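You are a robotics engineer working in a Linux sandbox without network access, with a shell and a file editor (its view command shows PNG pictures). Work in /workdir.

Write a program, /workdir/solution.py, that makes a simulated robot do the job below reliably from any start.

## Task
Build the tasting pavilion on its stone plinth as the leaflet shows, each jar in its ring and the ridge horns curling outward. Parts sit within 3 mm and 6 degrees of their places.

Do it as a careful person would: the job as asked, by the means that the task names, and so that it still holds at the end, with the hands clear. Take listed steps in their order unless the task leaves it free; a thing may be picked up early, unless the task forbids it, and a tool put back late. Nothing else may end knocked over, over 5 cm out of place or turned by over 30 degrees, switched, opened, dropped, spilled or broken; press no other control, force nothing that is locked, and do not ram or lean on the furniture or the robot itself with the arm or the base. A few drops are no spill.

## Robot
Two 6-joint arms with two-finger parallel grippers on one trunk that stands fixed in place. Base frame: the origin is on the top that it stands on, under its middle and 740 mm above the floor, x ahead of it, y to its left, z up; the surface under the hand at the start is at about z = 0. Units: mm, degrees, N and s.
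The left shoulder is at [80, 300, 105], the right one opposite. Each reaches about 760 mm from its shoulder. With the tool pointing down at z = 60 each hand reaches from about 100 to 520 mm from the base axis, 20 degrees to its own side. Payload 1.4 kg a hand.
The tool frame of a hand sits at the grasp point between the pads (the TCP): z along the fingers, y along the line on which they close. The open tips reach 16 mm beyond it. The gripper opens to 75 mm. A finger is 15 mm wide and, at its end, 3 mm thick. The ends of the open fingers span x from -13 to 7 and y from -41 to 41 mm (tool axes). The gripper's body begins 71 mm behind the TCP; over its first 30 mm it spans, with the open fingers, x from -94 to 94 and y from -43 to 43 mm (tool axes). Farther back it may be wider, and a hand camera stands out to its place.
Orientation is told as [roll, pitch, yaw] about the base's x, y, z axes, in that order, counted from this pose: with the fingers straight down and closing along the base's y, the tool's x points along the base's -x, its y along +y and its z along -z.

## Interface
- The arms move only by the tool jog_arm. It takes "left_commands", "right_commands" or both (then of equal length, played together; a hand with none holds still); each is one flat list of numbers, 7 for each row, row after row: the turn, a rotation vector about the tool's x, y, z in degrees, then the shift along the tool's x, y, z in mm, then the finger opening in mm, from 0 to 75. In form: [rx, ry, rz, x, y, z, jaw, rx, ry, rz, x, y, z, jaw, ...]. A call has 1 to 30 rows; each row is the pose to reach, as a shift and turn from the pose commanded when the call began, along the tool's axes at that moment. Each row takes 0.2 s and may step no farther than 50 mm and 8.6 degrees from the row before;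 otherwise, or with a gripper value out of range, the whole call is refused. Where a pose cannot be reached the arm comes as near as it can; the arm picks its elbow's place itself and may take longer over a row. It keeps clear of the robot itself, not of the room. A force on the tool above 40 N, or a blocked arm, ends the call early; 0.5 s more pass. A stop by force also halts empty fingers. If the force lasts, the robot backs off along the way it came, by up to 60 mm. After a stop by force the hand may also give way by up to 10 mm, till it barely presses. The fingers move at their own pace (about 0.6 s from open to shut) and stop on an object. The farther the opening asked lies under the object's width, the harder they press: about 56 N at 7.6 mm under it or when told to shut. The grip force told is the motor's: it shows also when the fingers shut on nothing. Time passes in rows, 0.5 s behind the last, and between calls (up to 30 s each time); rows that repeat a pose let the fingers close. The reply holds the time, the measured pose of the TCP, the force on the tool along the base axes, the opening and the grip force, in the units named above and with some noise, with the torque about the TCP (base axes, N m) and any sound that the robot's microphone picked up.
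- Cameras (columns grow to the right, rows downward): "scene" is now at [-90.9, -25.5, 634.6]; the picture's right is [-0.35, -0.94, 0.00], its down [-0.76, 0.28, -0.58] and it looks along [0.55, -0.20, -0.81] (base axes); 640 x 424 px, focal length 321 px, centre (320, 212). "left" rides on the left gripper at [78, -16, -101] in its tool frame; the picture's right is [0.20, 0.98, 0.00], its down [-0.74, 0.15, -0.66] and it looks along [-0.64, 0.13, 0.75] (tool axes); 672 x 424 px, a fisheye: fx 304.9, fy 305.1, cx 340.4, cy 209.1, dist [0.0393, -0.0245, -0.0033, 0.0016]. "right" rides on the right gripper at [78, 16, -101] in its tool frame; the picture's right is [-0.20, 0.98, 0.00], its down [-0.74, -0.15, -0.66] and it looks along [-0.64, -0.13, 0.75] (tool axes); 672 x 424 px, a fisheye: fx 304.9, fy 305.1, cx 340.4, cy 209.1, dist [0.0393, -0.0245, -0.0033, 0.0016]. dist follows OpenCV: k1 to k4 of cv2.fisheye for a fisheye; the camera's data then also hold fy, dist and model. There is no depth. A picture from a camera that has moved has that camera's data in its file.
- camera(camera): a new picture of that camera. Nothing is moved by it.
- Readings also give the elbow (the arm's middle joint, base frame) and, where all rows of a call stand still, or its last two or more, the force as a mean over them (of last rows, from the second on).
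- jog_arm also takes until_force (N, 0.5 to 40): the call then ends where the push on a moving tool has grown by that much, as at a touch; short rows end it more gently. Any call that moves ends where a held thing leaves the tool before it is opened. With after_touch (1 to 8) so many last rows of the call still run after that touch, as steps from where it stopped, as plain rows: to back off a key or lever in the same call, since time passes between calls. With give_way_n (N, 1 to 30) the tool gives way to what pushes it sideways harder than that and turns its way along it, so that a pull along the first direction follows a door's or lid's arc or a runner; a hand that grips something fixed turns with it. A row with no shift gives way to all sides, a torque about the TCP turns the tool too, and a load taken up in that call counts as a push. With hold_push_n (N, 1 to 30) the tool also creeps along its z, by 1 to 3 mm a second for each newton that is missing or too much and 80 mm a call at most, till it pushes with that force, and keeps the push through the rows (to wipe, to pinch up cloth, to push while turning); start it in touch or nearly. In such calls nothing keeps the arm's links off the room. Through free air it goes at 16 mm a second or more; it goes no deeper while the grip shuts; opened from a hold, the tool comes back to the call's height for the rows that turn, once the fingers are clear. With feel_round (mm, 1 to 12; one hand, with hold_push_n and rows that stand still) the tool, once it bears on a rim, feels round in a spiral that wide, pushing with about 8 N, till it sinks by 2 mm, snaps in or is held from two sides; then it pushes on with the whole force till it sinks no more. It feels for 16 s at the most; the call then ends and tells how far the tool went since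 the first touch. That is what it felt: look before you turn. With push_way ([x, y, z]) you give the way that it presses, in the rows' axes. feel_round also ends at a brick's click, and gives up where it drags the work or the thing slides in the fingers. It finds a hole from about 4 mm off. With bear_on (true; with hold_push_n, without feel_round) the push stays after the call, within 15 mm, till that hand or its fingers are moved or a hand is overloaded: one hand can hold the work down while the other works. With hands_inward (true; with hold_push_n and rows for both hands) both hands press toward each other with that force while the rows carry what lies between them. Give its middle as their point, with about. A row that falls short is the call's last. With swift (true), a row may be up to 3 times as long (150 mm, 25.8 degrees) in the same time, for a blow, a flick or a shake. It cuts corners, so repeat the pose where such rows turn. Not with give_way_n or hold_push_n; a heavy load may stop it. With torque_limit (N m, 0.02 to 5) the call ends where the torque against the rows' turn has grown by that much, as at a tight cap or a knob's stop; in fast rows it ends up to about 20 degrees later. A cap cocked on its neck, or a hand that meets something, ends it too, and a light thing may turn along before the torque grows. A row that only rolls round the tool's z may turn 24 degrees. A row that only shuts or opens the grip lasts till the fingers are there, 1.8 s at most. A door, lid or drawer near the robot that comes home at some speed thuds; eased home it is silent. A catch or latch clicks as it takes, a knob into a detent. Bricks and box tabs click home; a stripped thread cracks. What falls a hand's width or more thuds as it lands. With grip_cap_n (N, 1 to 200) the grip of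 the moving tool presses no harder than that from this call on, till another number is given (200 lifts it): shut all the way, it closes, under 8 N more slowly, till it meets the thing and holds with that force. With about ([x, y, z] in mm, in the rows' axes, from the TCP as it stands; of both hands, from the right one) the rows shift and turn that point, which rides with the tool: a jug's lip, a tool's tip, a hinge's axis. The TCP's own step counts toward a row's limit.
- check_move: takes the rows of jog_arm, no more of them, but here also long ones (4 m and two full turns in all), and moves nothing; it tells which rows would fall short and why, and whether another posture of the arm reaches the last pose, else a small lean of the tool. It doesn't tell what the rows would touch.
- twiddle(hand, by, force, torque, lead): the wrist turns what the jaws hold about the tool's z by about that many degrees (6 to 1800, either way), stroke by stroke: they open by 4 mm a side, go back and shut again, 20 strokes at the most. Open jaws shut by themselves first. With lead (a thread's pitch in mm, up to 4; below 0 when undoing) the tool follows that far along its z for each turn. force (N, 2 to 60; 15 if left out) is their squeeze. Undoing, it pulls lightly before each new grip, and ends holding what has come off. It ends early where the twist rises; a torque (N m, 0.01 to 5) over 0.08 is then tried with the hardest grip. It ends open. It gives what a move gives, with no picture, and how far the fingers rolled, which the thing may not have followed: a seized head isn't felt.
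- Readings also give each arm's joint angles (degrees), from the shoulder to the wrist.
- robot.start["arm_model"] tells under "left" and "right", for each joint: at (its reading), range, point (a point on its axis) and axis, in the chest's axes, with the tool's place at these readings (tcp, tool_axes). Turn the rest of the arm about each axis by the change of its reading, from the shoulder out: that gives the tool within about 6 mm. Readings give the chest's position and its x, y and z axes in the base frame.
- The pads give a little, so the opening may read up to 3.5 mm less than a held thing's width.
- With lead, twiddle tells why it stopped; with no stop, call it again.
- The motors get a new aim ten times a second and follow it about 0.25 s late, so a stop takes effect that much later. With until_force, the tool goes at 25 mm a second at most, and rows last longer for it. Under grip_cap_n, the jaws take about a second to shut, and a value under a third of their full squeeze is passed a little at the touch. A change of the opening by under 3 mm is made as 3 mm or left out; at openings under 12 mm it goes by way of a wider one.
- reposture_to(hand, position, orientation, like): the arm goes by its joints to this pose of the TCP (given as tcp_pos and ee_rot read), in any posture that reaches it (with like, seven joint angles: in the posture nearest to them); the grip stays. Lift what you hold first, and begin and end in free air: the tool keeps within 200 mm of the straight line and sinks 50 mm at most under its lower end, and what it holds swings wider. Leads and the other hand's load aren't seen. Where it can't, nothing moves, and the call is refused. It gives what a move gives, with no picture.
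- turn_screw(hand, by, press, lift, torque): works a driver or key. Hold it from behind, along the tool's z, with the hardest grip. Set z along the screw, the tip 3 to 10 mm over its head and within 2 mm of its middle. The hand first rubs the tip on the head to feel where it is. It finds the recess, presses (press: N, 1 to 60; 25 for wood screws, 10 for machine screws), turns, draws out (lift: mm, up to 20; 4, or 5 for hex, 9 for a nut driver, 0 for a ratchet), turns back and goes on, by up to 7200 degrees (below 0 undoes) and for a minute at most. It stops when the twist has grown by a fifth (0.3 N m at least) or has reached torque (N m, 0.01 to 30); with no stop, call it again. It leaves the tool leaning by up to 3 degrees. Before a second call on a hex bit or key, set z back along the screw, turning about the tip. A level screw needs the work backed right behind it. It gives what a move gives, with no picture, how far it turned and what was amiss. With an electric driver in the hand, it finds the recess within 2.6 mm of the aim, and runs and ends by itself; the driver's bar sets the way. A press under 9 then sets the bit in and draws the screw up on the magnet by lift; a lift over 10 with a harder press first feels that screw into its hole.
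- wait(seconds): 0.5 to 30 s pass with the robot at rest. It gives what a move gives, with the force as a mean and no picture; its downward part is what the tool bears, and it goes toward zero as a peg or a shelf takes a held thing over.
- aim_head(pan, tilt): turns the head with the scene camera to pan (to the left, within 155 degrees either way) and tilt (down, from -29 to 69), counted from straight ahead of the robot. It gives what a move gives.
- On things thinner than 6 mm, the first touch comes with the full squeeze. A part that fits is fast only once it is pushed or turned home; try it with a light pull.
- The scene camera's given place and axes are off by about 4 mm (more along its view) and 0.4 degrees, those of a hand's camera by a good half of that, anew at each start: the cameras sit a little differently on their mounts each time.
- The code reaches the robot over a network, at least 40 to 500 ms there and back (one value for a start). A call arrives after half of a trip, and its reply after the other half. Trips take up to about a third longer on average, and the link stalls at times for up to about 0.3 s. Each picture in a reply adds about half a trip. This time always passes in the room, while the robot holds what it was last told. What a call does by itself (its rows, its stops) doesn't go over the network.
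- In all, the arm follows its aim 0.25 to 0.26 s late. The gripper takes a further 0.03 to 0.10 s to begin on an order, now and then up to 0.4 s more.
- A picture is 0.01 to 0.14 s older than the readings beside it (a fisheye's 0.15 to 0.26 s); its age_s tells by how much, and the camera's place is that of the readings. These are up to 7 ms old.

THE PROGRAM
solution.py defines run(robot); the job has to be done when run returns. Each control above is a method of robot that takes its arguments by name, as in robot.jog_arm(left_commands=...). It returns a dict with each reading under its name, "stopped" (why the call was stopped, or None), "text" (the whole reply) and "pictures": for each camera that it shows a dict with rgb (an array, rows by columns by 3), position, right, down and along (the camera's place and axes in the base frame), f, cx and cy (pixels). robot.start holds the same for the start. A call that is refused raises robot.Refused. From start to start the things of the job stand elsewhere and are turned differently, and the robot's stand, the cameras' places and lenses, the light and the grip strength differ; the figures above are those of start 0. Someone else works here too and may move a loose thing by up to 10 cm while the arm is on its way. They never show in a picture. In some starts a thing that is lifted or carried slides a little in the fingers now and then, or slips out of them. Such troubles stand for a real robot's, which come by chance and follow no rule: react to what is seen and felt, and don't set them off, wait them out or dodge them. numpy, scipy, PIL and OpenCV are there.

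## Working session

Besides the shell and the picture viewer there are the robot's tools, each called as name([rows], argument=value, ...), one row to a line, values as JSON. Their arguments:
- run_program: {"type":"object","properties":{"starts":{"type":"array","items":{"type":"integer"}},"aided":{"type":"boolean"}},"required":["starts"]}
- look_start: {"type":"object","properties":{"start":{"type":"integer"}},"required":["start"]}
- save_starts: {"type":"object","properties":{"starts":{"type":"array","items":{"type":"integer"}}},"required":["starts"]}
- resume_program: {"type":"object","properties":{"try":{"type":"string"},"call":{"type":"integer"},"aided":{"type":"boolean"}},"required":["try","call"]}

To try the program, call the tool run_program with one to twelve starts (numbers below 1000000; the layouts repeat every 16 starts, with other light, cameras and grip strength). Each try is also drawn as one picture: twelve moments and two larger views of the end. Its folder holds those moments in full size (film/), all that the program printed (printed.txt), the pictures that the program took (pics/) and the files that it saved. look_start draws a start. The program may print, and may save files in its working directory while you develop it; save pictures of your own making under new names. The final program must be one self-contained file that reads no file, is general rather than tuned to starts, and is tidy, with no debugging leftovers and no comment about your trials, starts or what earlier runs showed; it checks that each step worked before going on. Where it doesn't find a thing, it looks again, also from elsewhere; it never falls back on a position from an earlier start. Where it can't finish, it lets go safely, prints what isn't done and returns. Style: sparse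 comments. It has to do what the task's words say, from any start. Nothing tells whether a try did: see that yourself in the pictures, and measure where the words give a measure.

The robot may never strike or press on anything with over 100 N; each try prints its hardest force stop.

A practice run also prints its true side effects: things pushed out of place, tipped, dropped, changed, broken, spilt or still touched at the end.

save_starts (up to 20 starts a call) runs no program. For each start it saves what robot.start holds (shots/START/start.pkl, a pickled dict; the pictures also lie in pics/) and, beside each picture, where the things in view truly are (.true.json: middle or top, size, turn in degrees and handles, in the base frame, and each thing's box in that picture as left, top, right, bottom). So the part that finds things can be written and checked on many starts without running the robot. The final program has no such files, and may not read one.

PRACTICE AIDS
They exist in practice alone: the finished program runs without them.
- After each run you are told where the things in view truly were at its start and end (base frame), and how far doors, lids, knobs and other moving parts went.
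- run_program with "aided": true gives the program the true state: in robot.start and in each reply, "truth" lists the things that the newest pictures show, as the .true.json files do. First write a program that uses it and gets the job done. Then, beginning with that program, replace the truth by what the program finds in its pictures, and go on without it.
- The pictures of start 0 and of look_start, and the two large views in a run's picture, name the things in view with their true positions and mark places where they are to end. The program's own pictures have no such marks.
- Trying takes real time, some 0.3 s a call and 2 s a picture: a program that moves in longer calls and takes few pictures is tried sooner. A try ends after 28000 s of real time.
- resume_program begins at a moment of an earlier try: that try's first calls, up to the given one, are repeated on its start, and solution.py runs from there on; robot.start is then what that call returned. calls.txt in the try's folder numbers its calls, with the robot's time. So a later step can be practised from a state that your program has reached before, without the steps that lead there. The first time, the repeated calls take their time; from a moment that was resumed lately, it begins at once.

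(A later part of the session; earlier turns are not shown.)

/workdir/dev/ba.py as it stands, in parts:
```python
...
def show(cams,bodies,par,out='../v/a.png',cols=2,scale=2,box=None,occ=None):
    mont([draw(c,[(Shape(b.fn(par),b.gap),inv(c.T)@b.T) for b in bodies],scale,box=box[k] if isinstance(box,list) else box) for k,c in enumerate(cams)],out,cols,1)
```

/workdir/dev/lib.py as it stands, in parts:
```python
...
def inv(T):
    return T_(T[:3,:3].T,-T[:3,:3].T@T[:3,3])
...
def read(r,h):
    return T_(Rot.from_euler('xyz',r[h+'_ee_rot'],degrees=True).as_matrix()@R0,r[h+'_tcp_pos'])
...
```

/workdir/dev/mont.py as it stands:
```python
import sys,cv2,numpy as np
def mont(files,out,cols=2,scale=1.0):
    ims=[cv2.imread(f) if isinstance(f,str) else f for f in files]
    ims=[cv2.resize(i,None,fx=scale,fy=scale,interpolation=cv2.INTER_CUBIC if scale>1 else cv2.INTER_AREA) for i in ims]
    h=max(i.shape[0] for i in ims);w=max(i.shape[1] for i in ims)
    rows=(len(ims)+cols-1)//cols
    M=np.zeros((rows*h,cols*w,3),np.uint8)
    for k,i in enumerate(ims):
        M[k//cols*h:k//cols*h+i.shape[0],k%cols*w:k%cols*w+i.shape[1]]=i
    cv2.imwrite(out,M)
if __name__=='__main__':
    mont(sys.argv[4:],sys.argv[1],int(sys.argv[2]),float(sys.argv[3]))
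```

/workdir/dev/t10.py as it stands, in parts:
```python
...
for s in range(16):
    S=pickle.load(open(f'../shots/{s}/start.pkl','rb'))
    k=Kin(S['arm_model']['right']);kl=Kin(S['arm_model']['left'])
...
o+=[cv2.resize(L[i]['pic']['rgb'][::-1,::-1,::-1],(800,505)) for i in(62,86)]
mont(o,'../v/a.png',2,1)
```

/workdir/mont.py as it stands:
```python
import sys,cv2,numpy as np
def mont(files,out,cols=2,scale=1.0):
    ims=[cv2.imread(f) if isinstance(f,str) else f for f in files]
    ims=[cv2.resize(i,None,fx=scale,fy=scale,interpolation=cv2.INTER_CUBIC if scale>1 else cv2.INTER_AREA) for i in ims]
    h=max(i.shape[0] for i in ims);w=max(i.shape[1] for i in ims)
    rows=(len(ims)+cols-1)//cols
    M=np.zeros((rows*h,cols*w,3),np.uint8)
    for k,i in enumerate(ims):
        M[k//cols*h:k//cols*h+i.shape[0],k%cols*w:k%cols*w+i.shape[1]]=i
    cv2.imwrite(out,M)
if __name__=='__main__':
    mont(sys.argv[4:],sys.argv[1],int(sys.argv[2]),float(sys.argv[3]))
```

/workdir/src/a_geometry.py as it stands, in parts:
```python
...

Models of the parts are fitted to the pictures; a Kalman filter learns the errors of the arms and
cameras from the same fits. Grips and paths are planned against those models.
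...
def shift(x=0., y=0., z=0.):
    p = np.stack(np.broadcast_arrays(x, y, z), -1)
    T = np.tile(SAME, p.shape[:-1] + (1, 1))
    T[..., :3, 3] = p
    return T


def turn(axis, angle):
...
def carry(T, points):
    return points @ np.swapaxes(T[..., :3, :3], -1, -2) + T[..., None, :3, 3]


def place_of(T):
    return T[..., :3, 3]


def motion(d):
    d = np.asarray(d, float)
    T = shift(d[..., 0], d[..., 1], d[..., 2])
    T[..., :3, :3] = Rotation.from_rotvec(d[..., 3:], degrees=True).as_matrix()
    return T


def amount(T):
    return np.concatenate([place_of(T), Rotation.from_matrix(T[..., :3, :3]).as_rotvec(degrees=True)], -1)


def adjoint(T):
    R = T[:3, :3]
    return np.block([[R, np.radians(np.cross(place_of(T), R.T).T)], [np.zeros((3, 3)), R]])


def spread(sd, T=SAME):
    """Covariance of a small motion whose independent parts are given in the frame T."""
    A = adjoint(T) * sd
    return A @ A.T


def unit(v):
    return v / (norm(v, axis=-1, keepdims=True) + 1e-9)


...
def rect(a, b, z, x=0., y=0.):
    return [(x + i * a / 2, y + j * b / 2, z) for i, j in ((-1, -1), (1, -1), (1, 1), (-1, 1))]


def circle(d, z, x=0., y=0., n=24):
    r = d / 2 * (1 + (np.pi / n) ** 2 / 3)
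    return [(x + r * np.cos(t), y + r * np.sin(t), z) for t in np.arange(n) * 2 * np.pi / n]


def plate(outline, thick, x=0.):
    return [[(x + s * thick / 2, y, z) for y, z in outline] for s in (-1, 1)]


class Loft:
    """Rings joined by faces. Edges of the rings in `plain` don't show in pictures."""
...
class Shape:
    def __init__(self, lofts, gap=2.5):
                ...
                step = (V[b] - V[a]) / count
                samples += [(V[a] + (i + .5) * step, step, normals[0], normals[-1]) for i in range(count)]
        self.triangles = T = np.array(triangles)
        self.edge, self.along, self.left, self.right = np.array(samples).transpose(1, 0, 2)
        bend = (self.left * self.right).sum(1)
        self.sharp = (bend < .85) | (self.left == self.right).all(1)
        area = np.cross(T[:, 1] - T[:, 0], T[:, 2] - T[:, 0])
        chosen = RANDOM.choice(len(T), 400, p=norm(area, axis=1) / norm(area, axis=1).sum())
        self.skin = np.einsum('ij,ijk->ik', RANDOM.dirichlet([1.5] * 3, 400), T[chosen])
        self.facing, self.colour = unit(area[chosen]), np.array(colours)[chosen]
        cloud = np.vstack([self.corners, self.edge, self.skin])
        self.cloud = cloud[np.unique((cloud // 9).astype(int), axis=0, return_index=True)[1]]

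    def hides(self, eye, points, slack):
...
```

View /workdir/v/a.png

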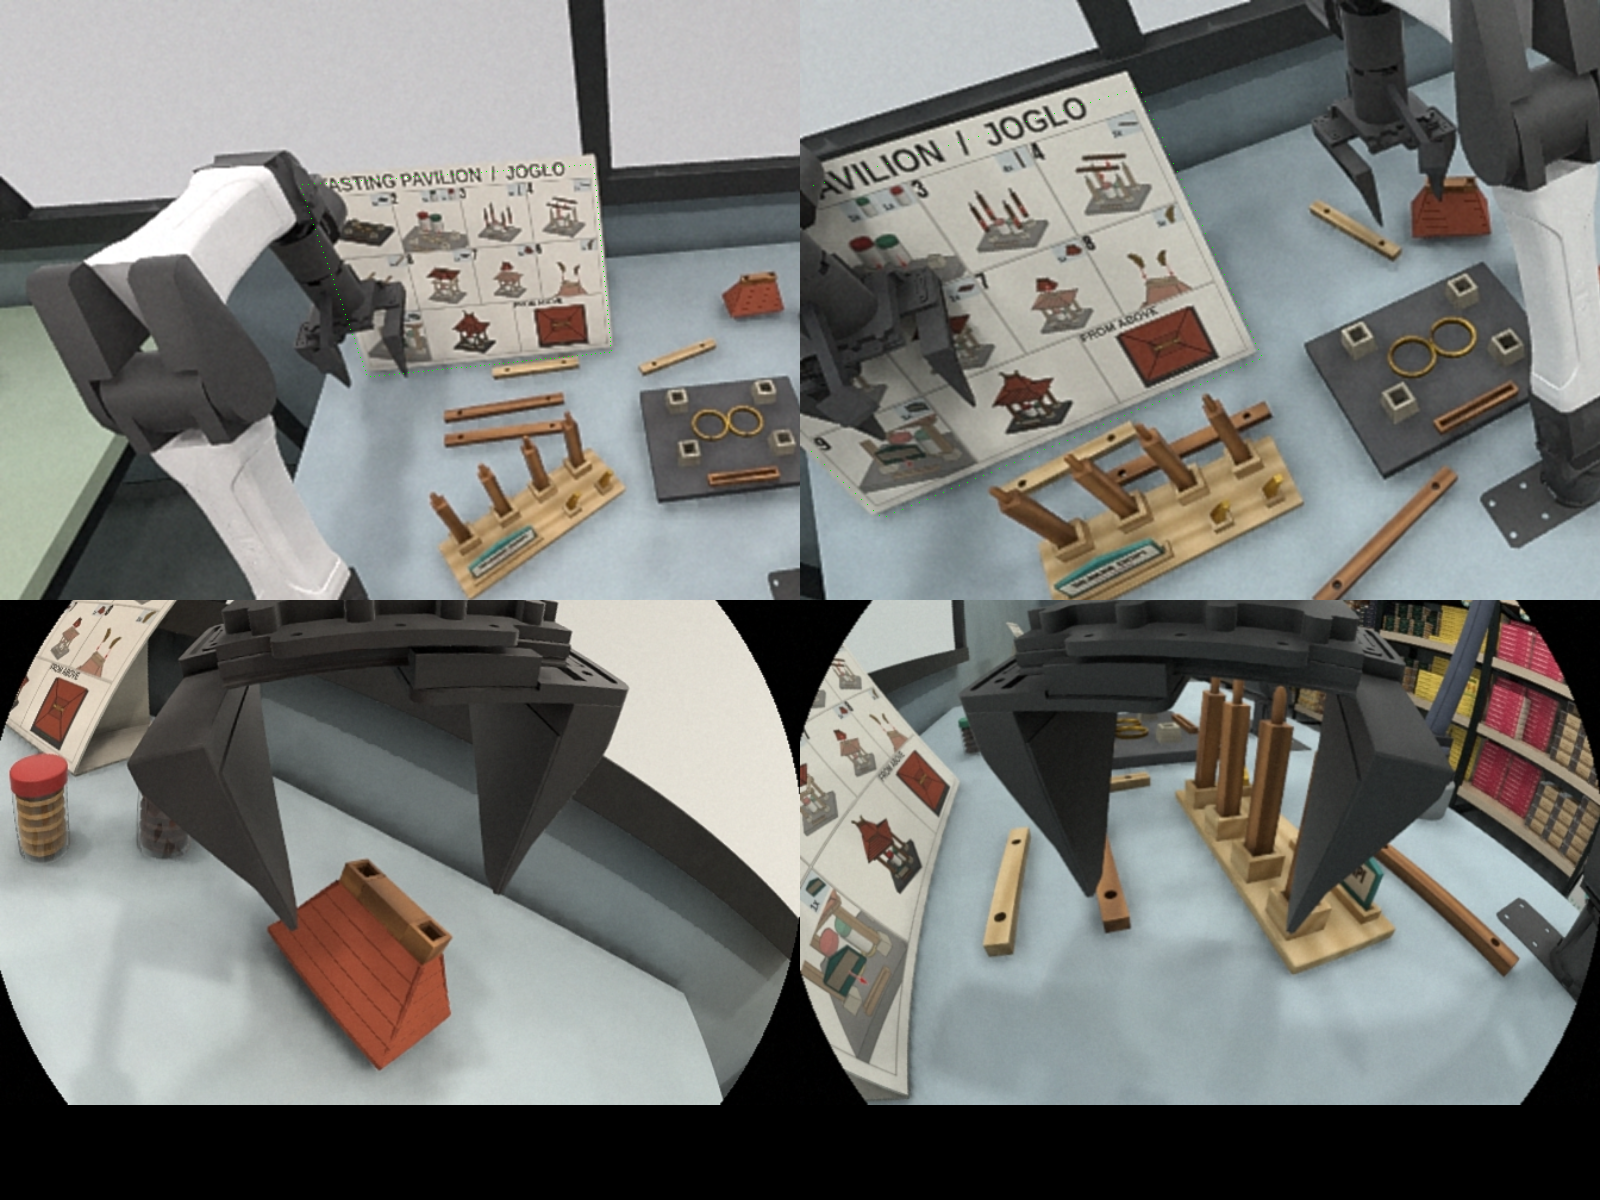

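```bash
cd /workdir/src
cat > b_parts.py <<'E'
# ---------------------------------------------------------------- the kit

SLAB = 20.
HALL = 12.5
SOCKETS = [(HALL + i * 48, j * 70) for i in (1, -1) for j in (-1, 1)]
POST_SEATS = [shift(25, y, 10) for y in (-90, -30, 30, 90)]
HORN_SEATS = [shift(-25, y, 10) for y in (-100, -45)]
SIGN_SEAT = shift(-28, 60, 10)
SHOULDER = 114.
EAVE, POCKET, RIDGE = 11., 48., 64.


def cup(colour, outer, mouth, z, x, y, taper=0.):
    (a, b), (c, d), (foot, top) = outer, mouth, z
    return Loft(colour, [rect(a + taper, b + taper, foot, x, y), rect(a, b, top, x, y), rect(c, d, top, x, y),
                         rect(c - 2, d - 2, top - 3, x, y), rect(c - 2, d - 2, foot, x, y)], False, (3, 4))


def beam(colour, length, reach):
    holes = [Loft('hole', [circle(9, z, 0, y, 16) for z in (-.01, 12.01)], False, solid=False)
             for y in (-reach, reach)]
    return [Loft(colour, [rect(18, length, 0), rect(18, length, 12)])] + holes


def jar(colour):
    return [Loft(colour, [circle(44, 52), circle(44, 63)]),
            Loft('glass', [circle(42, 0), circle(42, 52)], plain=(1,))]


SHAPES = {name: Shape(lofts) for name, lofts in {
    'plinth': [Loft('stone', [rect(195, 250, 1), rect(195, 250, SLAB - .5)]),
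               cup('teak', (15, 100), (7.9, 93.4), (SLAB, 30), -82.5, 0)]
    + [cup('sand', (26, 26), (19.2, 19.2), (SLAB, 42), x, y, 6) for x, y in SOCKETS]
    + [Loft('gold', [circle(d, z, HALL, y) for d, z in ((54, SLAB), (54, 27), (47.5, 27), (47.5, SLAB))], False)
       for y in (-27, 27)],
    'rack': [Loft('pine', [rect(90, 250, 0), rect(90, 250, 10)]),
             cup('pine', (14, 100), (8, 94), (10, 18), *SIGN_SEAT[:2, 3])]
    + [cup('pine', (27, 27), (20, 20), (10, 30), *T[:2, 3]) for T in POST_SEATS]
    + [cup('pine', (18, 20), (12, 14), (10, 20), *T[:2, 3]) for T in HORN_SEATS],
    'leaflet': [Loft('paper', [[(-96.5, y, 0), (48, y, 265), (96.5, y, 0)] for y in (-210, 210)])],
    'red jar': jar('red'),
    'green jar': jar('green'),
    'post': [Loft('teak', [rect(16, 16, 0), rect(16, 16, SHOULDER)]),
             Loft('teak', [circle(d, z, n=12) for d, z in ((7.5, SHOULDER), (7.5, 134), (4, 138.5))], plain=(1,))],
    'long beam': beam('teak', 190, 70),
    'short beam': beam('pine', 146, 48),
    'wide roof': [Loft('tile', [rect(176, 224, EAVE), rect(176, 224, 14), rect(48, 91, 46)]),
                  cup('teak', (50, 92.5), (30, 64), (46, 61), 0, 0)],
    'steep roof': [Loft('tile', [rect(62, 104, 13), rect(62, 104, 16), rect(16, 66, 62)]),
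                   Loft('teak', [rect(16, 65, 62), rect(16, 65, 74)])]
    + [Loft('hole', [rect(11, 13, z, 0, y) for z in (74.01, 64)], False, (1,), False) for y in (-24, 24)],
    'horn': [Loft('gold', plate([(-5, 0), (5, 0), (5, 12), (3, 20), (-3, 28), (-13, 33), (-17, 28),
                                 (-9, 22), (-5.5, 15)], 8))],
    'sign': [Loft('teal', plate([(-45, 0), (45, 0), (45, 38), (0, 50), (-45, 38)], 5))],
}.items()}


E
cat > c_robot.py <<'E'
# ---------------------------------------------------------------- robot model

LIMITS = np.array([[-148, 173], [-88, 118], [2, 175], [-88, 88], [2, 178], [-118, 118]], float)
MOUNTS = {'right': motion([78.4, 16, -100.9, -29.53, -36.3, 96.8]),
          'left': motion([77.1, -17, -100.4, -34.35, -27.99, 74.7])}
FINGER = np.array([[(-68.8, 3.2, -56.6), (6.4, 3.2, -54), (6.4, 24.7, -54), (-68.8, 5.2, -56.6)],
                   [(-30.8, 1, -14), (6.2, 1, -12.7), (6.2, 7.5, -12.7), (-30.8, 3, -14)],
                   [(-6.3, -.4, 13.6), (6.1, -.4, 14), (6.1, 2.9, 14), (-6.3, 1.6, 13.6)]])
FINGERS = {1: Shape([Loft('dark', FINGER, plain=(0,))], 1.5),
           -1: Shape([Loft('dark', (FINGER * [1, -1, 1])[:, ::-1], plain=(0,))], 1.5)}
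PALM = Shape([Loft('dark', [rect(112, 100, z, -44) for z in (-100, -50)])], 30)


def beads(a, b, radius, gap):
    """Spheres (x, y, z, radius) strung from a to b."""
    count = int(np.ceil(norm(np.subtract(a, b)) / gap)) + 1
    return np.c_[np.linspace(a, b, count), np.broadcast_to(np.linspace(*np.resize(radius, 2), count), count)]


def finger_beads():
    outline = [(-13, 1, 16), (-28, 1.5, -2.5), (-45, 3, -24), (-63, 4, -39), (-80, 5, -47), (-96, 6, -52)]
    lines = list(zip(outline, outline[1:])) + [((-13, 1, 16), (7, 1, 16)), ((7, 1, 16), (7, 3, -54))]
    lines += [((7, 3, 16), (7, 8, -12)), ((7, 8, -12), (7, 25, -54)), ((-3, 3, 16), (-12, 6, -12)),
              ((-12, 6, -12), (-25, 17, -54)), ((-28, 3, -12), (-55, 10, -54)), ((-3, 1, 16), (-35, 3, -54))]
    return np.vstack([beads(a, b, 0, 6) for a, b in lines])


def hand_beads(side):
    rails = [beads((x, -33, z), (x, 33, z), 14, 14) for x in range(-87, 0, 14) for z in (-72, -86)]
    return np.vstack(rails + [beads((-85, -30, -101), (-85, 30, -101), 14, 15),
                              beads((-44, 0, -100), (-44, 0, -166), 35, 18),
                              beads((-15, 0, -121), (70, -8 * side, -121), 14, 12),
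                              beads((87, -16 * side, -110), (91, -16 * side, -116), 21, 10)])


FINGER_BEADS = finger_beads()
LINK_BEADS = [beads((0, 0, 20), (10, 0, 105), 55, 45),
              beads((0, 0, 30), (0, 0, 264), (45, 55), 40),
              np.vstack([beads((0, 0, 15), (60, 0, 60), 55, 40), beads((60, 0, 60), (245, 0, 60), 42, 30)]),
              np.vstack([beads((45, 0, -74), (80, 0, -74), 37, 18), beads((30, 0, -15), (60, 0, -40), 36, 20)]),
              beads((0, 0, 0), (0, 0, -20), 36, 20)]
MAST = np.vstack([beads((0, 0, 20), (0, 0, 70), 65, 25), beads((0, 0, 70), (-95, 0, 620), 40, 40)])


class Filter:
    """Covariance of all estimated errors. Each member owns a slot and takes its corrections."""

    def __init__(self):
        self.P, self.members = np.zeros((0, 0)), []

    def add(self, member, cov):
        member.filter, member.slot = self, slice(len(self.P), len(self.P) + len(cov))
        self.P = block_diag(self.P, cov)
        self.members.append(member)

    def forget(self, slot, cov, keep=0.):
        self.P[slot] *= keep
        self.P[:, slot] *= keep
        self.P[slot, slot] += (1 - keep ** 2) * cov

    def widen(self, member, block):
        J = np.zeros((6, len(self.P)))
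        J[:, member.slot] = block
        return J

    def update(self, A, S, seen, information):
        B = self.P @ A.T
        change = B @ np.linalg.solve(S, seen)
        self.P = self.P - B @ information @ np.linalg.solve(np.eye(6) + S @ information, B.T)
        self.P = (self.P + self.P.T) / 2
        for member in self.members:
            member.correct(change[member.slot])


class Arm:
    """Joint angles q are the motors' own; `error` leads from them to where the arm truly is."""
    JOINTS, SAG, BASE, LENGTHS, TOOL, MOUNT, LOCAL = (
        slice(0, 6), slice(6, 9), slice(9, 12), slice(12, 16), slice(16, 19), slice(19, 25), slice(25, 31))
    DOUBT = np.array([.8, .8, 1, 2, 2, 4, .1, .15, .4, 2, 2, 1.5, 1, 1, 1, 1, 1.5, 1, 1.5,
                      2, 2, 3.5, .3, .3, .3, .4, .4, .4, .15, .15, .15])

    def __init__(self, name, kalman):
        self.name, self.side = name, 1 if name == 'left' else -1
        self.error, self.limits = np.zeros(31), LIMITS.copy()
        if name == 'left':
            self.limits[0] = -LIMITS[0, ::-1]
        self.hand = hand_beads(self.side)
        self.q = self.aim = self.held = None
        self.jaw = self.opening = 75.
        kalman.add(self, np.diag(self.DOUBT ** 2))

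    def correct(self, change):
        self.error = self.error + change

    def moved(self, q):
        if self.q is not None:
            keep = np.exp(-abs(q - self.q).max() / 40)
            self.error[self.LOCAL] *= keep
            self.filter.forget(slice(self.slot.stop - 6, self.slot.stop), np.diag(self.DOUBT[self.LOCAL] ** 2), keep)
        self.q = q

    def chain(self, q, base=np.zeros(3), lengths=np.zeros(4)):
        q, b, l = (np.moveaxis(np.asarray(v, float), -1, 0) for v in (q, base, lengths))
        column = shift(60 + b[0], 300 * self.side + b[1], b[2]) @ turn(Z, q[0])
        upper = column @ shift(20, 0, 105) @ turn(Y, q[1])
        fore = upper @ shift(0, 0, 264 + l[0]) @ turn(Y, q[2] - 90)
        wrist = fore @ shift(245 + l[1], 0, 60 + l[2]) @ turn(Y, q[3] - 90)
        neck = wrist @ shift(0, 0, -74 - l[3]) @ turn(X, 90 - q[4])
        return [column, upper, fore, wrist, neck, neck @ turn(Z, -q[5]) @ shift(-44, 0, -166.3) @ DOWN]

    def links(self, q, error=None):
        e = self.error if error is None else error
        column, upper, fore, wrist, neck, tool = self.chain(q)
        weights = ((place_of(upper) + place_of(fore)) / 2, (place_of(fore) + place_of(wrist)) / 2,
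                   place_of(wrist), place_of(wrist @ shift(60, 0, -74)), place_of(tool @ shift(-40, 0, -110)))
        loads = list(zip(weights, (.015, .01, .004, .004, .008)))
        torque = np.stack([sum(w * ((p - place_of(joint)) * column[..., :3, 0]).sum(-1) for p, w in loads[k:])
                           for k, joint in enumerate((upper, fore, wrist))], -1)
        q = q + e[..., self.JOINTS]
        q[..., 1:4] += torque * e[..., self.SAG]
        out = self.chain(q, e[..., self.BASE], e[..., self.LENGTHS])
        out[5] = out[5] @ shift(*np.moveaxis(e[..., self.TOOL], -1, 0)) @ motion(e[..., self.LOCAL])
        return out

    def pose(self, q=None, error=None):
        return self.links(self.q if q is None else q, error)[5]

    def eye(self, q=None, error=None):
        e = self.error if error is None else error
        return self.pose(q, e) @ MOUNTS[self.name] @ motion(e[..., self.MOUNT])

    def jacobian(self, which=None):
        T = (which or self.pose)(self.q, self.error + np.vstack([np.zeros(31), np.eye(31) * .001]))
        return self.filter.widen(self, amount(T[1:] @ inv(T[0])).T / .001)

    def angles(self, T):
        """Joint angles at which the pose reads T, and the degrees left to the nearest limit."""
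        z = T[..., :3, 2]
        w = place_of(T) - 44 * T[..., :3, 0] - 166.3 * z - [60, 300 * self.side, 105]
        swing = np.arctan2(w[..., 1], w[..., 0])
        c, s = np.cos(swing), np.sin(swing)
        pitch = np.arctan2(-z[..., 0] * c - z[..., 1] * s, -z[..., 2])
        lean = np.arcsin(np.clip(z[..., 1] * c - z[..., 0] * s, -1, 1))
        r, h = np.hypot(w[..., 0], w[..., 1]) - 20 + 74 * np.sin(pitch), w[..., 2] + 74 * np.cos(pitch)
        fore = np.hypot(245, 60)
        bend = np.arccos(np.clip((r * r + h * h - 264 ** 2 - fore ** 2) / (2 * 264 * fore), -1, 1))
        shoulder = np.arctan2(r, h) - np.arctan2(fore * np.sin(bend), 264 + fore * np.cos(bend))
        elbow = bend + np.arctan2(60, 245)
        rest = inv(turn(Z, np.degrees(swing)) @ turn(Y, np.degrees(pitch)) @ turn(X, np.degrees(lean))) @ T @ DOWN
        q = np.degrees(np.stack([swing, shoulder, elbow, np.pi + pitch - shoulder - elbow, np.pi / 2 - lean,
                                 -np.arctan2(rest[..., 1, 0], rest[..., 0, 0])], -1))
        room = np.minimum(q - self.limits[:, 0], self.limits[:, 1] - q).min(-1)
        return q, np.minimum(np.minimum(room, np.degrees(bend) - 14), 70 - abs(np.degrees(lean)))

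    def solve(self, goal, rounds=3):
        """Joint angles at which the tool truly is at the goal."""
        q, room = self.angles(goal)
        for _ in range(rounds):
            q, room = self.angles(self.chain(q)[5] @ inv(self.pose(q)) @ goal)
        return q, room

    def gripper(self, opening):
        fingers = [(FINGER_BEADS + [0, opening / 2, 0, 0]) * [1, s, 1, 1] for s in (1, -1)]
        return np.vstack(fingers + [self.hand])

    def spheres(self, q=None, opening=None):
        groups = LINK_BEADS + [self.gripper(self.opening if opening is None else opening)]
        return [(carry(T, g[:, :3]), g[:, 3]) for T, g in zip(self.links(self.q if q is None else q), groups)]


class Head:
    DOUBT = np.array([4, 4, 7, .5, .5, .5])

    def __init__(self, kalman):
        self.given, self.error = SAME, np.zeros(6)
        kalman.add(self, np.diag(self.DOUBT ** 2))

    def correct(self, change):
        self.error = self.error + change

    def eye(self):
        return self.given @ motion(self.error)

    def jacobian(self, which=None):
        return self.filter.widen(self, adjoint(self.eye()))


class Body:
    """A thing on the table, on another body or in a hand."""

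    def __init__(self, kind, kalman):
        self.kind, self.shape = kind, SHAPES[kind]
        self.parent = self.local = None
        kalman.add(self, np.zeros((6, 6)))

    def put(self, parent, local, sd, about=None):
        """Sets the pose within the parent; sd is given in the parent's frame `about`."""
        self.parent, self.local = parent, local
        about = shift(*place_of(local)) if about is None else about
        self.filter.forget(self.slot, spread(np.array(sd), inv(local) @ about))

    def correct(self, change):
        if self.local is not None:
            self.local = self.local @ motion(change)

    def pose(self):
        return self.parent.pose() @ self.local if self.parent else self.local

    def jacobian(self):
        own = self.filter.widen(self, adjoint(self.pose()))
        return own + self.parent.jacobian() if self.parent else own

    def known(self):
        return self.local is not None and (not isinstance(self.parent, Body) or self.parent.known())


E
cat > d_vision.py <<'E'
# ---------------------------------------------------------------- vision

COLOURS = {}


def sample(image, u):
    u = np.asarray(u, np.float32)
    flat = u.reshape(-1, u.shape[-2], 2)
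    out = cv2.remap(image, flat[..., 0], flat[..., 1], cv2.INTER_LINEAR, borderMode=cv2.BORDER_REPLICATE)
    return out.reshape(u.shape[:-1] + image.shape[2:])


class View:
    """One picture, with what the robot itself hides in it."""

    def __init__(self, picture, source, arms):
        self.source, self.fisheye = source, 'dist' in picture
        self.rgb = cv2.GaussianBlur(picture['rgb'].astype(np.float32), (0, 0), .5)
        self.focal = np.array([picture['f'], picture.get('fy', picture['f'])])
        self.centre, self.dist = np.array([picture['cx'], picture['cy']]), picture.get('dist')
        self.arms, self.cache, self.tint = arms, {}, None
        self.locate()

    def locate(self):
        self.pose = self.source.eye()
        self.blockers, spheres = [], [(MAST[:, :3], MAST[:, 3] - 10)] if self.fisheye else []
        for arm in self.arms:
            T = arm.pose()
            self.blockers += [(FINGERS[s], T @ shift(y=s * arm.jaw / 2)) for s in FINGERS] + [(PALM, T)]
            *links, (centres, radii) = arm.spheres()
            spheres += links[:3] if arm is self.source else links + [(centres[radii > 0], radii[radii > 0])]
        self.balls = np.vstack([c for c, _ in spheres]), np.concatenate([r for _, r in spheres])

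    def pixels(self, P):
        if not self.fisheye:
            return P[..., :2] / np.maximum(P[..., 2:], 1) * self.focal + self.centre
        r = np.hypot(P[..., 0], P[..., 1]) + 1e-9
        angle = np.arctan2(r, P[..., 2])
        bent = np.minimum(angle, 1.3)
        bent = angle * np.polyval([*self.dist[::-1], 1], bent ** 2)
        return P[..., :2] * (bent / r)[..., None] * self.focal + self.centre

    def project(self, points):
        return self.pixels(carry(inv(self.pose), points))

    def shows(self, u):
        inside = ((u > 3) & (u < np.array(self.rgb.shape[1::-1]) - 4)).all(-1)
        return inside & (norm(u - self.centre, axis=-1) < 322) if self.fisheye else inside

    def unhidden(self, points, blockers):
        eye = place_of(self.pose)
        ok = self.shows(self.project(points))
        centres, radii = self.balls[0] - eye, self.balls[1]
        depth = unit(points - eye) @ centres.T
        ok &= ~((depth > 0) & (depth < norm(points - eye, axis=1)[:, None])
                & ((centres ** 2).sum(1) - depth ** 2 < radii ** 2)).any(1)
        for shape, T in blockers:
            back = inv(T)
            ok[ok] = ~shape.hides(place_of(back @ self.pose), carry(back, points[ok]), .8)
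        return ok

    def visible(self, shape, T, blockers):
        """Indices of the edge samples and of the skin samples that show."""
        eye = place_of(inv(T) @ self.pose)
        a, b = (((eye - shape.edge) * n).sum(1) > 0 for n in (shape.left, shape.right))
        edges = np.flatnonzero((a != b) | (shape.sharp & a))
        skin = np.flatnonzero((unit(eye - shape.skin) * shape.facing).sum(1) > .25)
        ok = self.unhidden(carry(T, np.vstack([shape.edge[edges], shape.skin[skin]])), blockers + [(shape, T)])
        edges, skin = edges[ok[:len(edges)]], skin[ok[len(edges):]]
        return edges, (a != b)[edges], skin

    def slopes(self, T, points):
        """Pixels of a body's points and their change with each part of the body's small motion."""
        T = inv(self.pose) @ T
        u = self.pixels(carry(T @ motion(np.vstack([np.zeros(6), np.eye(6) * .01])), points))
        return u[0], (u[1:] - u[0]).transpose(1, 2, 0) / .01

    def edge_maps(self, blur):
        if 0 not in self.cache:
            smooth = cv2.GaussianBlur(self.rgb, (0, 0), .7)
            gx, gy = (cv2.Sobel(smooth, cv2.CV_32F, i, 1 - i, scale=1 / 8) for i in (1, 0))
            xx, yy, xy = (gx * gx).sum(2), (gy * gy).sum(2), (gx * gy).sum(2)
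            strength, angle = (xx + yy) / (xx + yy + 30), np.arctan2(2 * xy, xx - yy)
            self.cache[0] = [strength * np.maximum(np.cos(angle - k * np.pi / 4), 0) ** 2 for k in range(8)]
        if blur not in self.cache:
            self.cache[blur] = np.array([cv2.GaussianBlur(m, (0, 0), blur) for m in self.cache[0]])
        return self.cache[blur]

    def edge_offsets(self, u, normal, sigma):
        """How far along its normal each point lies from the edges near it, and how sure that is."""
        steps = np.arange(-np.ceil(2.5 * sigma) - 2, np.ceil(2.5 * sigma) + 2.1, .5)
        line, side = u[:, None] + steps[:, None] * normal[:, None], normal[:, None, ::-1] * [1.2, -1.2]
        profile = sum(sample(self.rgb, line + k * side) for k in (-1, 0, 1)) / 3
        g = norm(profile[:, 2:] - profile[:, :-2], axis=2)
        before, middle, after = g[:, :-2], g[:, 1:-1], g[:, 2:]
        peak = (middle >= before) & (middle > after) & (middle > 3.5)
        offset = steps[2:-2] + peak * .25 * (before - after) / np.minimum(before + after - 2 * middle, -1e-6)
        weight = peak * middle ** 2 / (middle ** 2 + 144) * np.exp(-offset ** 2 / (2 * sigma ** 2))
        total = weight.sum(1)
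        return (weight * offset).sum(1) / (total + 1e-9), total / (total + .25)

    def colour_map(self, name):
        if 'shade' not in self.cache:
            light = np.log(self.rgb + 6)
            self.cache['shade'] = light @ np.float32([[1, 0, 1 / 3], [-1, -1, 1 / 3], [0, 1, 1 / 3]])
            if self.tint is None:
                table = np.mgrid[50:600:15, -600:300:15, 0:1].reshape(3, -1).T.astype(float)
                table = table[self.unhidden(table, self.blockers)]
                shade = sample(self.cache['shade'], self.project(table))
                self.tint = np.median(shade[shade[:, 0] < np.percentile(shade[:, 0], 60)], 0)
        if name not in self.cache:
            mean, root = COLOURS[name]
            z = (self.cache['shade'] - np.float32(self.tint + mean)) @ np.float32(root)
            self.cache[name] = 1 / (1 + ((z * z).sum(2) / 12) ** 3)
        return self.cache[name]


class Match:
    """Fits a shape, believed at the pose T with covariance S, to the edges in a view."""

    def __init__(self, view, shape, T, S, blockers):
        self.view, self.shape, self.T, self.S, self.blockers = view, shape, T, S, blockers
        self.move, self.information = np.zeros(6), np.zeros((6, 6))
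        self.support = self.colour = 0.
        self.refresh()

    def pose(self):
        return self.T @ motion(self.move)

    def refresh(self):
        self.edges, self.rim, skin = self.view.visible(self.shape, self.pose(), self.blockers)
        self.skin = skin[np.isin(self.shape.colour[skin], list(COLOURS))]
        self.size = self.outline()[3].sum() if len(self.edges) else 0.

    def outline(self):
        """Pixels, slopes, outward normals and weights (one per four pixels) of the visible edges."""
        shape, i, T = self.shape, self.edges, self.pose()
        u, slopes = self.view.slopes(T, shape.edge[i])
        along, outward = (np.einsum('ijk,ik->ij', slopes[..., :3], v[i])
                          for v in (shape.along, shape.left + shape.right))
        normal = unit(along[:, ::-1] * [1, -1])
        normal *= np.where((normal * outward).sum(1) < 0, -1, 1)[:, None]
        return u, slopes, normal, np.minimum(norm(along, axis=1) / 4, 1)

    def search(self):
        """Tries many poses where the belief is too vague to follow the nearest edges."""
        view, root, tries = self.view, np.linalg.cholesky(self.S), np.zeros((1, 6))
        _, slopes, _, _ = self.outline()
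        vague = np.sqrt(((slopes @ root) ** 2).sum((1, 2)).mean())
        scale, rounds = 1.3, 0
        while vague * scale > 1.2 and rounds < 6 and self.size > 5:
            u, slopes, normal, weight = self.outline()
            some = RANDOM.choice(len(u), 160, p=weight / weight.sum())
            tries = np.repeat(tries, 1500 // len(tries), 0)
            tries[1:] += RANDOM.normal(0, scale, (len(tries) - 1, 6))
            moves = tries @ root.T - self.move

            def lookup(u, slopes):
                at = np.rint(u + (moves @ slopes.reshape(-1, 6).T).reshape(len(moves), -1, 2)).astype(int)
                return at[..., 1].clip(0, view.rgb.shape[0] - 1), at[..., 0].clip(0, view.rgb.shape[1] - 1)

            blur = 3 if vague * scale > 10 else 1.5 if vague * scale > 3 else .7
            direction = np.rint(np.arctan2(normal[some, 1], normal[some, 0]) * 8 / np.pi).astype(int) % 8
            score = view.edge_maps(blur)[(direction, *lookup(u[some], slopes[some]))].mean(1) * (1 + blur / 3)
            skin = self.skin[:80]
            for name in set(self.shape.colour[skin]):
                points = self.shape.skin[skin[self.shape.colour[skin] == name]]
                score += view.colour_map(name)[lookup(*view.slopes(self.pose(), points))].sum(1) / len(skin) * .5
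            tries = tries[np.argsort((tries ** 2).sum(1) / 2 - 60 * score)[:25]]
            self.move, scale, rounds = root @ tries[0], scale * .5, rounds + 1
            if rounds % 2 == 0:
                self.refresh()

    def refine(self):
        prior = block_diag(np.linalg.inv(self.S), 1 / .3 ** 2)
        swell = 0.
        for k, sigma in enumerate((2.2, 1.6, 1.2, 1, .8, .8)):
            if k in (0, 3) and self.move.any():
                self.refresh()
            if self.size < 5:
                return
            u, slopes, normal, weight = self.outline()
            offset, sure = self.view.edge_offsets(u + normal * (swell * self.rim)[:, None], normal, sigma)
            J = np.c_[np.einsum('ij,ijk->ik', normal, slopes), self.rim]
            w = weight * sure / (.6 * sigma) ** 2
            H = J.T @ (J * w[:, None])
            step = np.linalg.solve(H + prior, J.T @ (w * offset) - prior @ np.r_[self.move, swell])
            self.move, swell = self.move + step[:6], swell + step[6]
        self.information = H[:6, :6] - np.outer(H[6, :6], H[6, :6]) / (H[6, 6] + prior[6, 6])
        weight = weight * np.where(self.rim, 1, .3)
        self.support = (weight * sure).sum() / weight.sum()
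        names, u = self.shape.colour[self.skin], self.view.project(carry(self.pose(), self.shape.skin[self.skin]))
        seen = [sample(self.view.colour_map(name), u[names == name]) for name in set(names)]
        self.colour = np.concatenate(seen).mean() if len(names) > 3 else 1.

    def fit(self):
        if self.size > 5:
            self.search()
            self.refine()
        return self

    def good(self):
        return self.size > 8 and self.support > .42 and self.colour > .5


E
cd ../dev; cat > core.py <<'E'
import glob,pickle,json,time,sys
src=''.join(open(f).read() for f in sorted(glob.glob('/workdir/src/[a-z]_*.py')))
open('/workdir/dev/built.py','w').write(src)
from built import *
from mont import mont
np.set_printoptions(precision=2,suppress=True,linewidth=190)
def campose(p):
    T=shift(*p['position']);T[:3,:3]=Rotation.from_matrix(np.array([p['right'],p['down'],p['along']]).T).as_matrix();return T
def readpose(r,h):
    T=shift(*r[h+'_tcp_pos']);T[:3,:3]=Rotation.from_euler('xyz',r[h+'_ee_rot'],degrees=True).as_matrix();return T@DOWN
NAMES={'teak post':'post','jam tasting jar':'red jar','choco tasting jar':'green jar','ridge horn':'horn','tasting sign':'sign','stone plinth':'plinth','parts holder':'rack'}
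def truth(s):
    d={}
    for f in glob.glob(f'/workdir/shots/{s}/pics/*.true.json'):
        for t in json.load(open(f))['things']:d[(NAMES.get(t['name'],t['name']),tuple(t['centre']))]=t
    o=[(k,shift(*c[:2],t['foot_top_z'][0])@turn(Z,t['yaw']+90)@shift(y=6*(k=='horn'))) for (k,c),t in sorted(d.items())]
    P=[T for k,T in o if k=='post'];T=P[0].copy();T[:3,3]=np.mean([place_of(p) for p in P],0)
    return o+[('rack',T@shift(-25,0,-10))]
def overlay(view,items,scale=2,box=None,balls=False):
    im=cv2.resize(np.ascontiguousarray(view.rgb[...,::-1]).astype(np.uint8),None,fx=scale,fy=scale,interpolation=cv2.INTER_CUBIC)
    for k,(sh,T) in enumerate(items):
        i=view.visible(sh,T,view.blockers+items[:k]+items[k+1:])[0]
        for p in view.project(carry(T,sh.edge[i])):
            x,y=np.round((p+.5)*scale-.5).astype(int);im[y:y+1+(scale>3),x:x+1+(scale>3)]=[(0,255,0),(255,0,255),(255,255,0),(0,255,255)][k%4]
    if balls:
        for c,r in zip(*view.balls):
            u=view.project(c[None])[0];d=norm(c-place_of(view.pose))
            if view.shows(u):cv2.circle(im,tuple(int(v) for v in u*scale),int(r/d*view.focal[0]*scale),(0,0,255),1)
    if view.fisheye:im=im[::-1,::-1]
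    if box:im=im[box[1]*scale:box[3]*scale,box[0]*scale:box[2]*scale]
    return np.ascontiguousarray(im)
E
cat > u1.py <<'E'
from core import *
data={};o=[]
for s in range(16):
    S=pickle.load(open(f'../shots/{s}/start.pkl','rb'));K=Filter();arms=[Arm(h,K) for h in('left','right')];head=Head(K)
    for a in arms:a.moved(a.angles(readpose(S,a.name))[0])
    head.given=campose(S['pictures']['scene']);B=[]
    for k,T in truth(s):
        b=Body(k,K);b.put(None,T,[.5,.5,.1,.05,.05,.5]);B.append(b)
    B.sort(key=lambda b:-b.shape.radius)
    for cam,src in(('scene',head),('left',arms[0]),('right',arms[1])):
        v=View(S['pictures'][cam],src,arms);t=time.time();st=[]
        for b in B:
            if b.kind=='leaflet':continue
            T=b.pose();A=adjoint(inv(T))@(b.jacobian()-src.jacobian(src.eye));C=A@K.P@A.T+spread(np.array([.15]*3+[.1]*3),shift(*b.shape.middle))
            m=Match(v,b.shape,T,C,v.blockers+[(c.shape,c.pose()) for c in B if c is not b]).fit()
            if m.size>8:st.append(f'{b.kind[:3]}{m.size:.0f}/{m.support:.2f}')
            if m.good():K.update(A,C,m.move,m.information);v.locate()
        try:v.colour_map('x')
        except KeyError:pass
        except Exception as e:print(e);continue
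        if s<4:print(s,cam,round(time.time()-t,1),v.tint,*st)
        if cam=='scene':
          for b in B:
            i=v.visible(b.shape,b.pose(),v.blockers+[(c.shape,c.pose()) for c in B if c is not b])[2]
            if len(i):
                for n,c in zip(b.shape.colour[i],sample(v.cache['shade'],v.project(carry(b.pose(),b.shape.skin[i])))-v.tint):data.setdefault(n,[]).append(c)
        if s in(0,6):o.append(overlay(v,[(b.shape,b.pose()) for b in B],1+(cam=='scene')*0,balls=cam=='scene'))
mont(o,'../v/a.png',3,1)
im=np.full((700,1400,3),255,np.uint8)
for k,(n,c) in enumerate(data.items()):
    c=np.array(c);print(n,len(c),np.median(c,0),(np.percentile(c,84,0)-np.percentile(c,16,0))/2)
    col=tuple(int(v) for v in np.clip(np.exp(np.array([np.median(c,0)[1],0,np.median(c,0)[0]]))*110,0,255))
    for p in c[:1500]:
        cv2.circle(im,(int(300+p[0]*250),int(150-p[1]*400)),1,col);cv2.circle(im,(int(1000+p[0]*250),int(150-p[2]*300)),1,col)
    cv2.putText(im,n,(int(300+np.median(c,0)[0]*250),int(150-np.median(c,0)[1]*400)),0,.6,(0,0,0))
cv2.imwrite('../v/b.png',im)
E
python u1.py
```

```text
0 scene 0.3 [-0.05 -0.01  5.25] pli341/0.77 wid146/0.55 rac268/0.72 lon95/0.79 lon58/0.78 sho46/0.79 sho54/0.77 pos37/0.76 pos35/0.76 pos36/0.76 pos36/0.73 sig32/0.79 red20/0.68 hor12/0.67 hor12/0.74
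0 left 0.1 [-0.09  0.02  5.27] lon67/0.78 sho95/0.76
0 right 0.2 [-0.04 -0.01  5.25] pli531/0.75 wid110/0.58 lon61/0.78 sho135/0.78 sho59/0.78 ste84/0.64 gre13/0.57 red82/0.70
1 scene 0.3 [-0.06  0.01  5.14] pli359/0.78 wid152/0.65 rac260/0.75 lon63/0.79 lon45/0.78 sho51/0.78 sho48/0.78 pos33/0.77 pos33/0.76 pos30/0.74 pos30/0.74 sig28/0.79 red12/0.69 hor11/0.69 hor10/0.73
1 left 0.1 [-0.03  0.    5.16] lon51/0.79 sho155/0.77 sho90/0.78
1 right 0.2 [-0.05  0.01  5.14] pli504/0.72 lon76/0.72 lon139/0.77 sho59/0.73 ste170/0.68 red56/0.66
2 scene 0.3 [-0.14  0.06  5.02] pli446/0.79 wid39/0.70 rac277/0.74 lon50/0.79 lon68/0.80 sho65/0.79 sho61/0.77 pos38/0.76 pos36/0.75 pos36/0.76 pos27/0.77 sig32/0.78 gre29/0.69 red13/0.32 hor12/0.75 hor12/0.71
2 left 0.1 [-0.12  0.06  5.04] lon30/0.74 lon123/0.77 sho158/0.77
2 right 0.2 [-0.1   0.05  5.02] pli497/0.73 wid378/0.43 lon9/0.79 lon32/0.78 gre98/0.63 red10/0.01
3 scene 0.3 [-0.13  0.05  5.01] pli298/0.76 wid173/0.69 rac256/0.71 lon73/0.78 lon68/0.79 sho50/0.76 sho43/0.72 pos33/0.73 pos33/0.72 pos31/0.72 pos30/0.71 sig28/0.77 hor11/0.69 hor11/0.72
3 left 0.1 [-0.15  0.05  5.12] lon32/0.77
3 right 0.2 [-0.09  0.02  5.03] pli244/0.76 wid53/0.46 sho68/0.71 sho150/0.73 ste133/0.70 gre44/0.41 red97/0.70
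teak 12749 [ 0.4  -0.4  -0.76] [0.08 0.13 0.31]
stone 1616 [ 0.08 -0.02 -0.7 ] [0.02 0.03 0.13]
sand 314 [ 0.13 -0.16 -0.61] [0.02 0.04 0.29]
gold 4230 [ 0.36 -0.77 -0.72] [0.07 0.25 0.31]
tile 2171 [ 0.67 -0.29 -0.49] [0.04 0.04 0.21]
pine 7003 [ 0.23 -0.31 -0.22] [0.05 0.08 0.32]
teal 2948 [ 0.1  -0.14 -0.5 ] [0.21 0.07 0.24]
glass 838 [ 0.12 -0.08 -0.7 ] [0.1  0.11 0.27]
red 303 [ 0.79 -0.05 -0.59] [0.24 0.03 0.19]
green 248 [-0.37 -0.19 -0.54] [0.15 0.06 0.2 ]
paper 243 [ 0.1  -0.09  0.06] [0.02 0.01 0.28]
```

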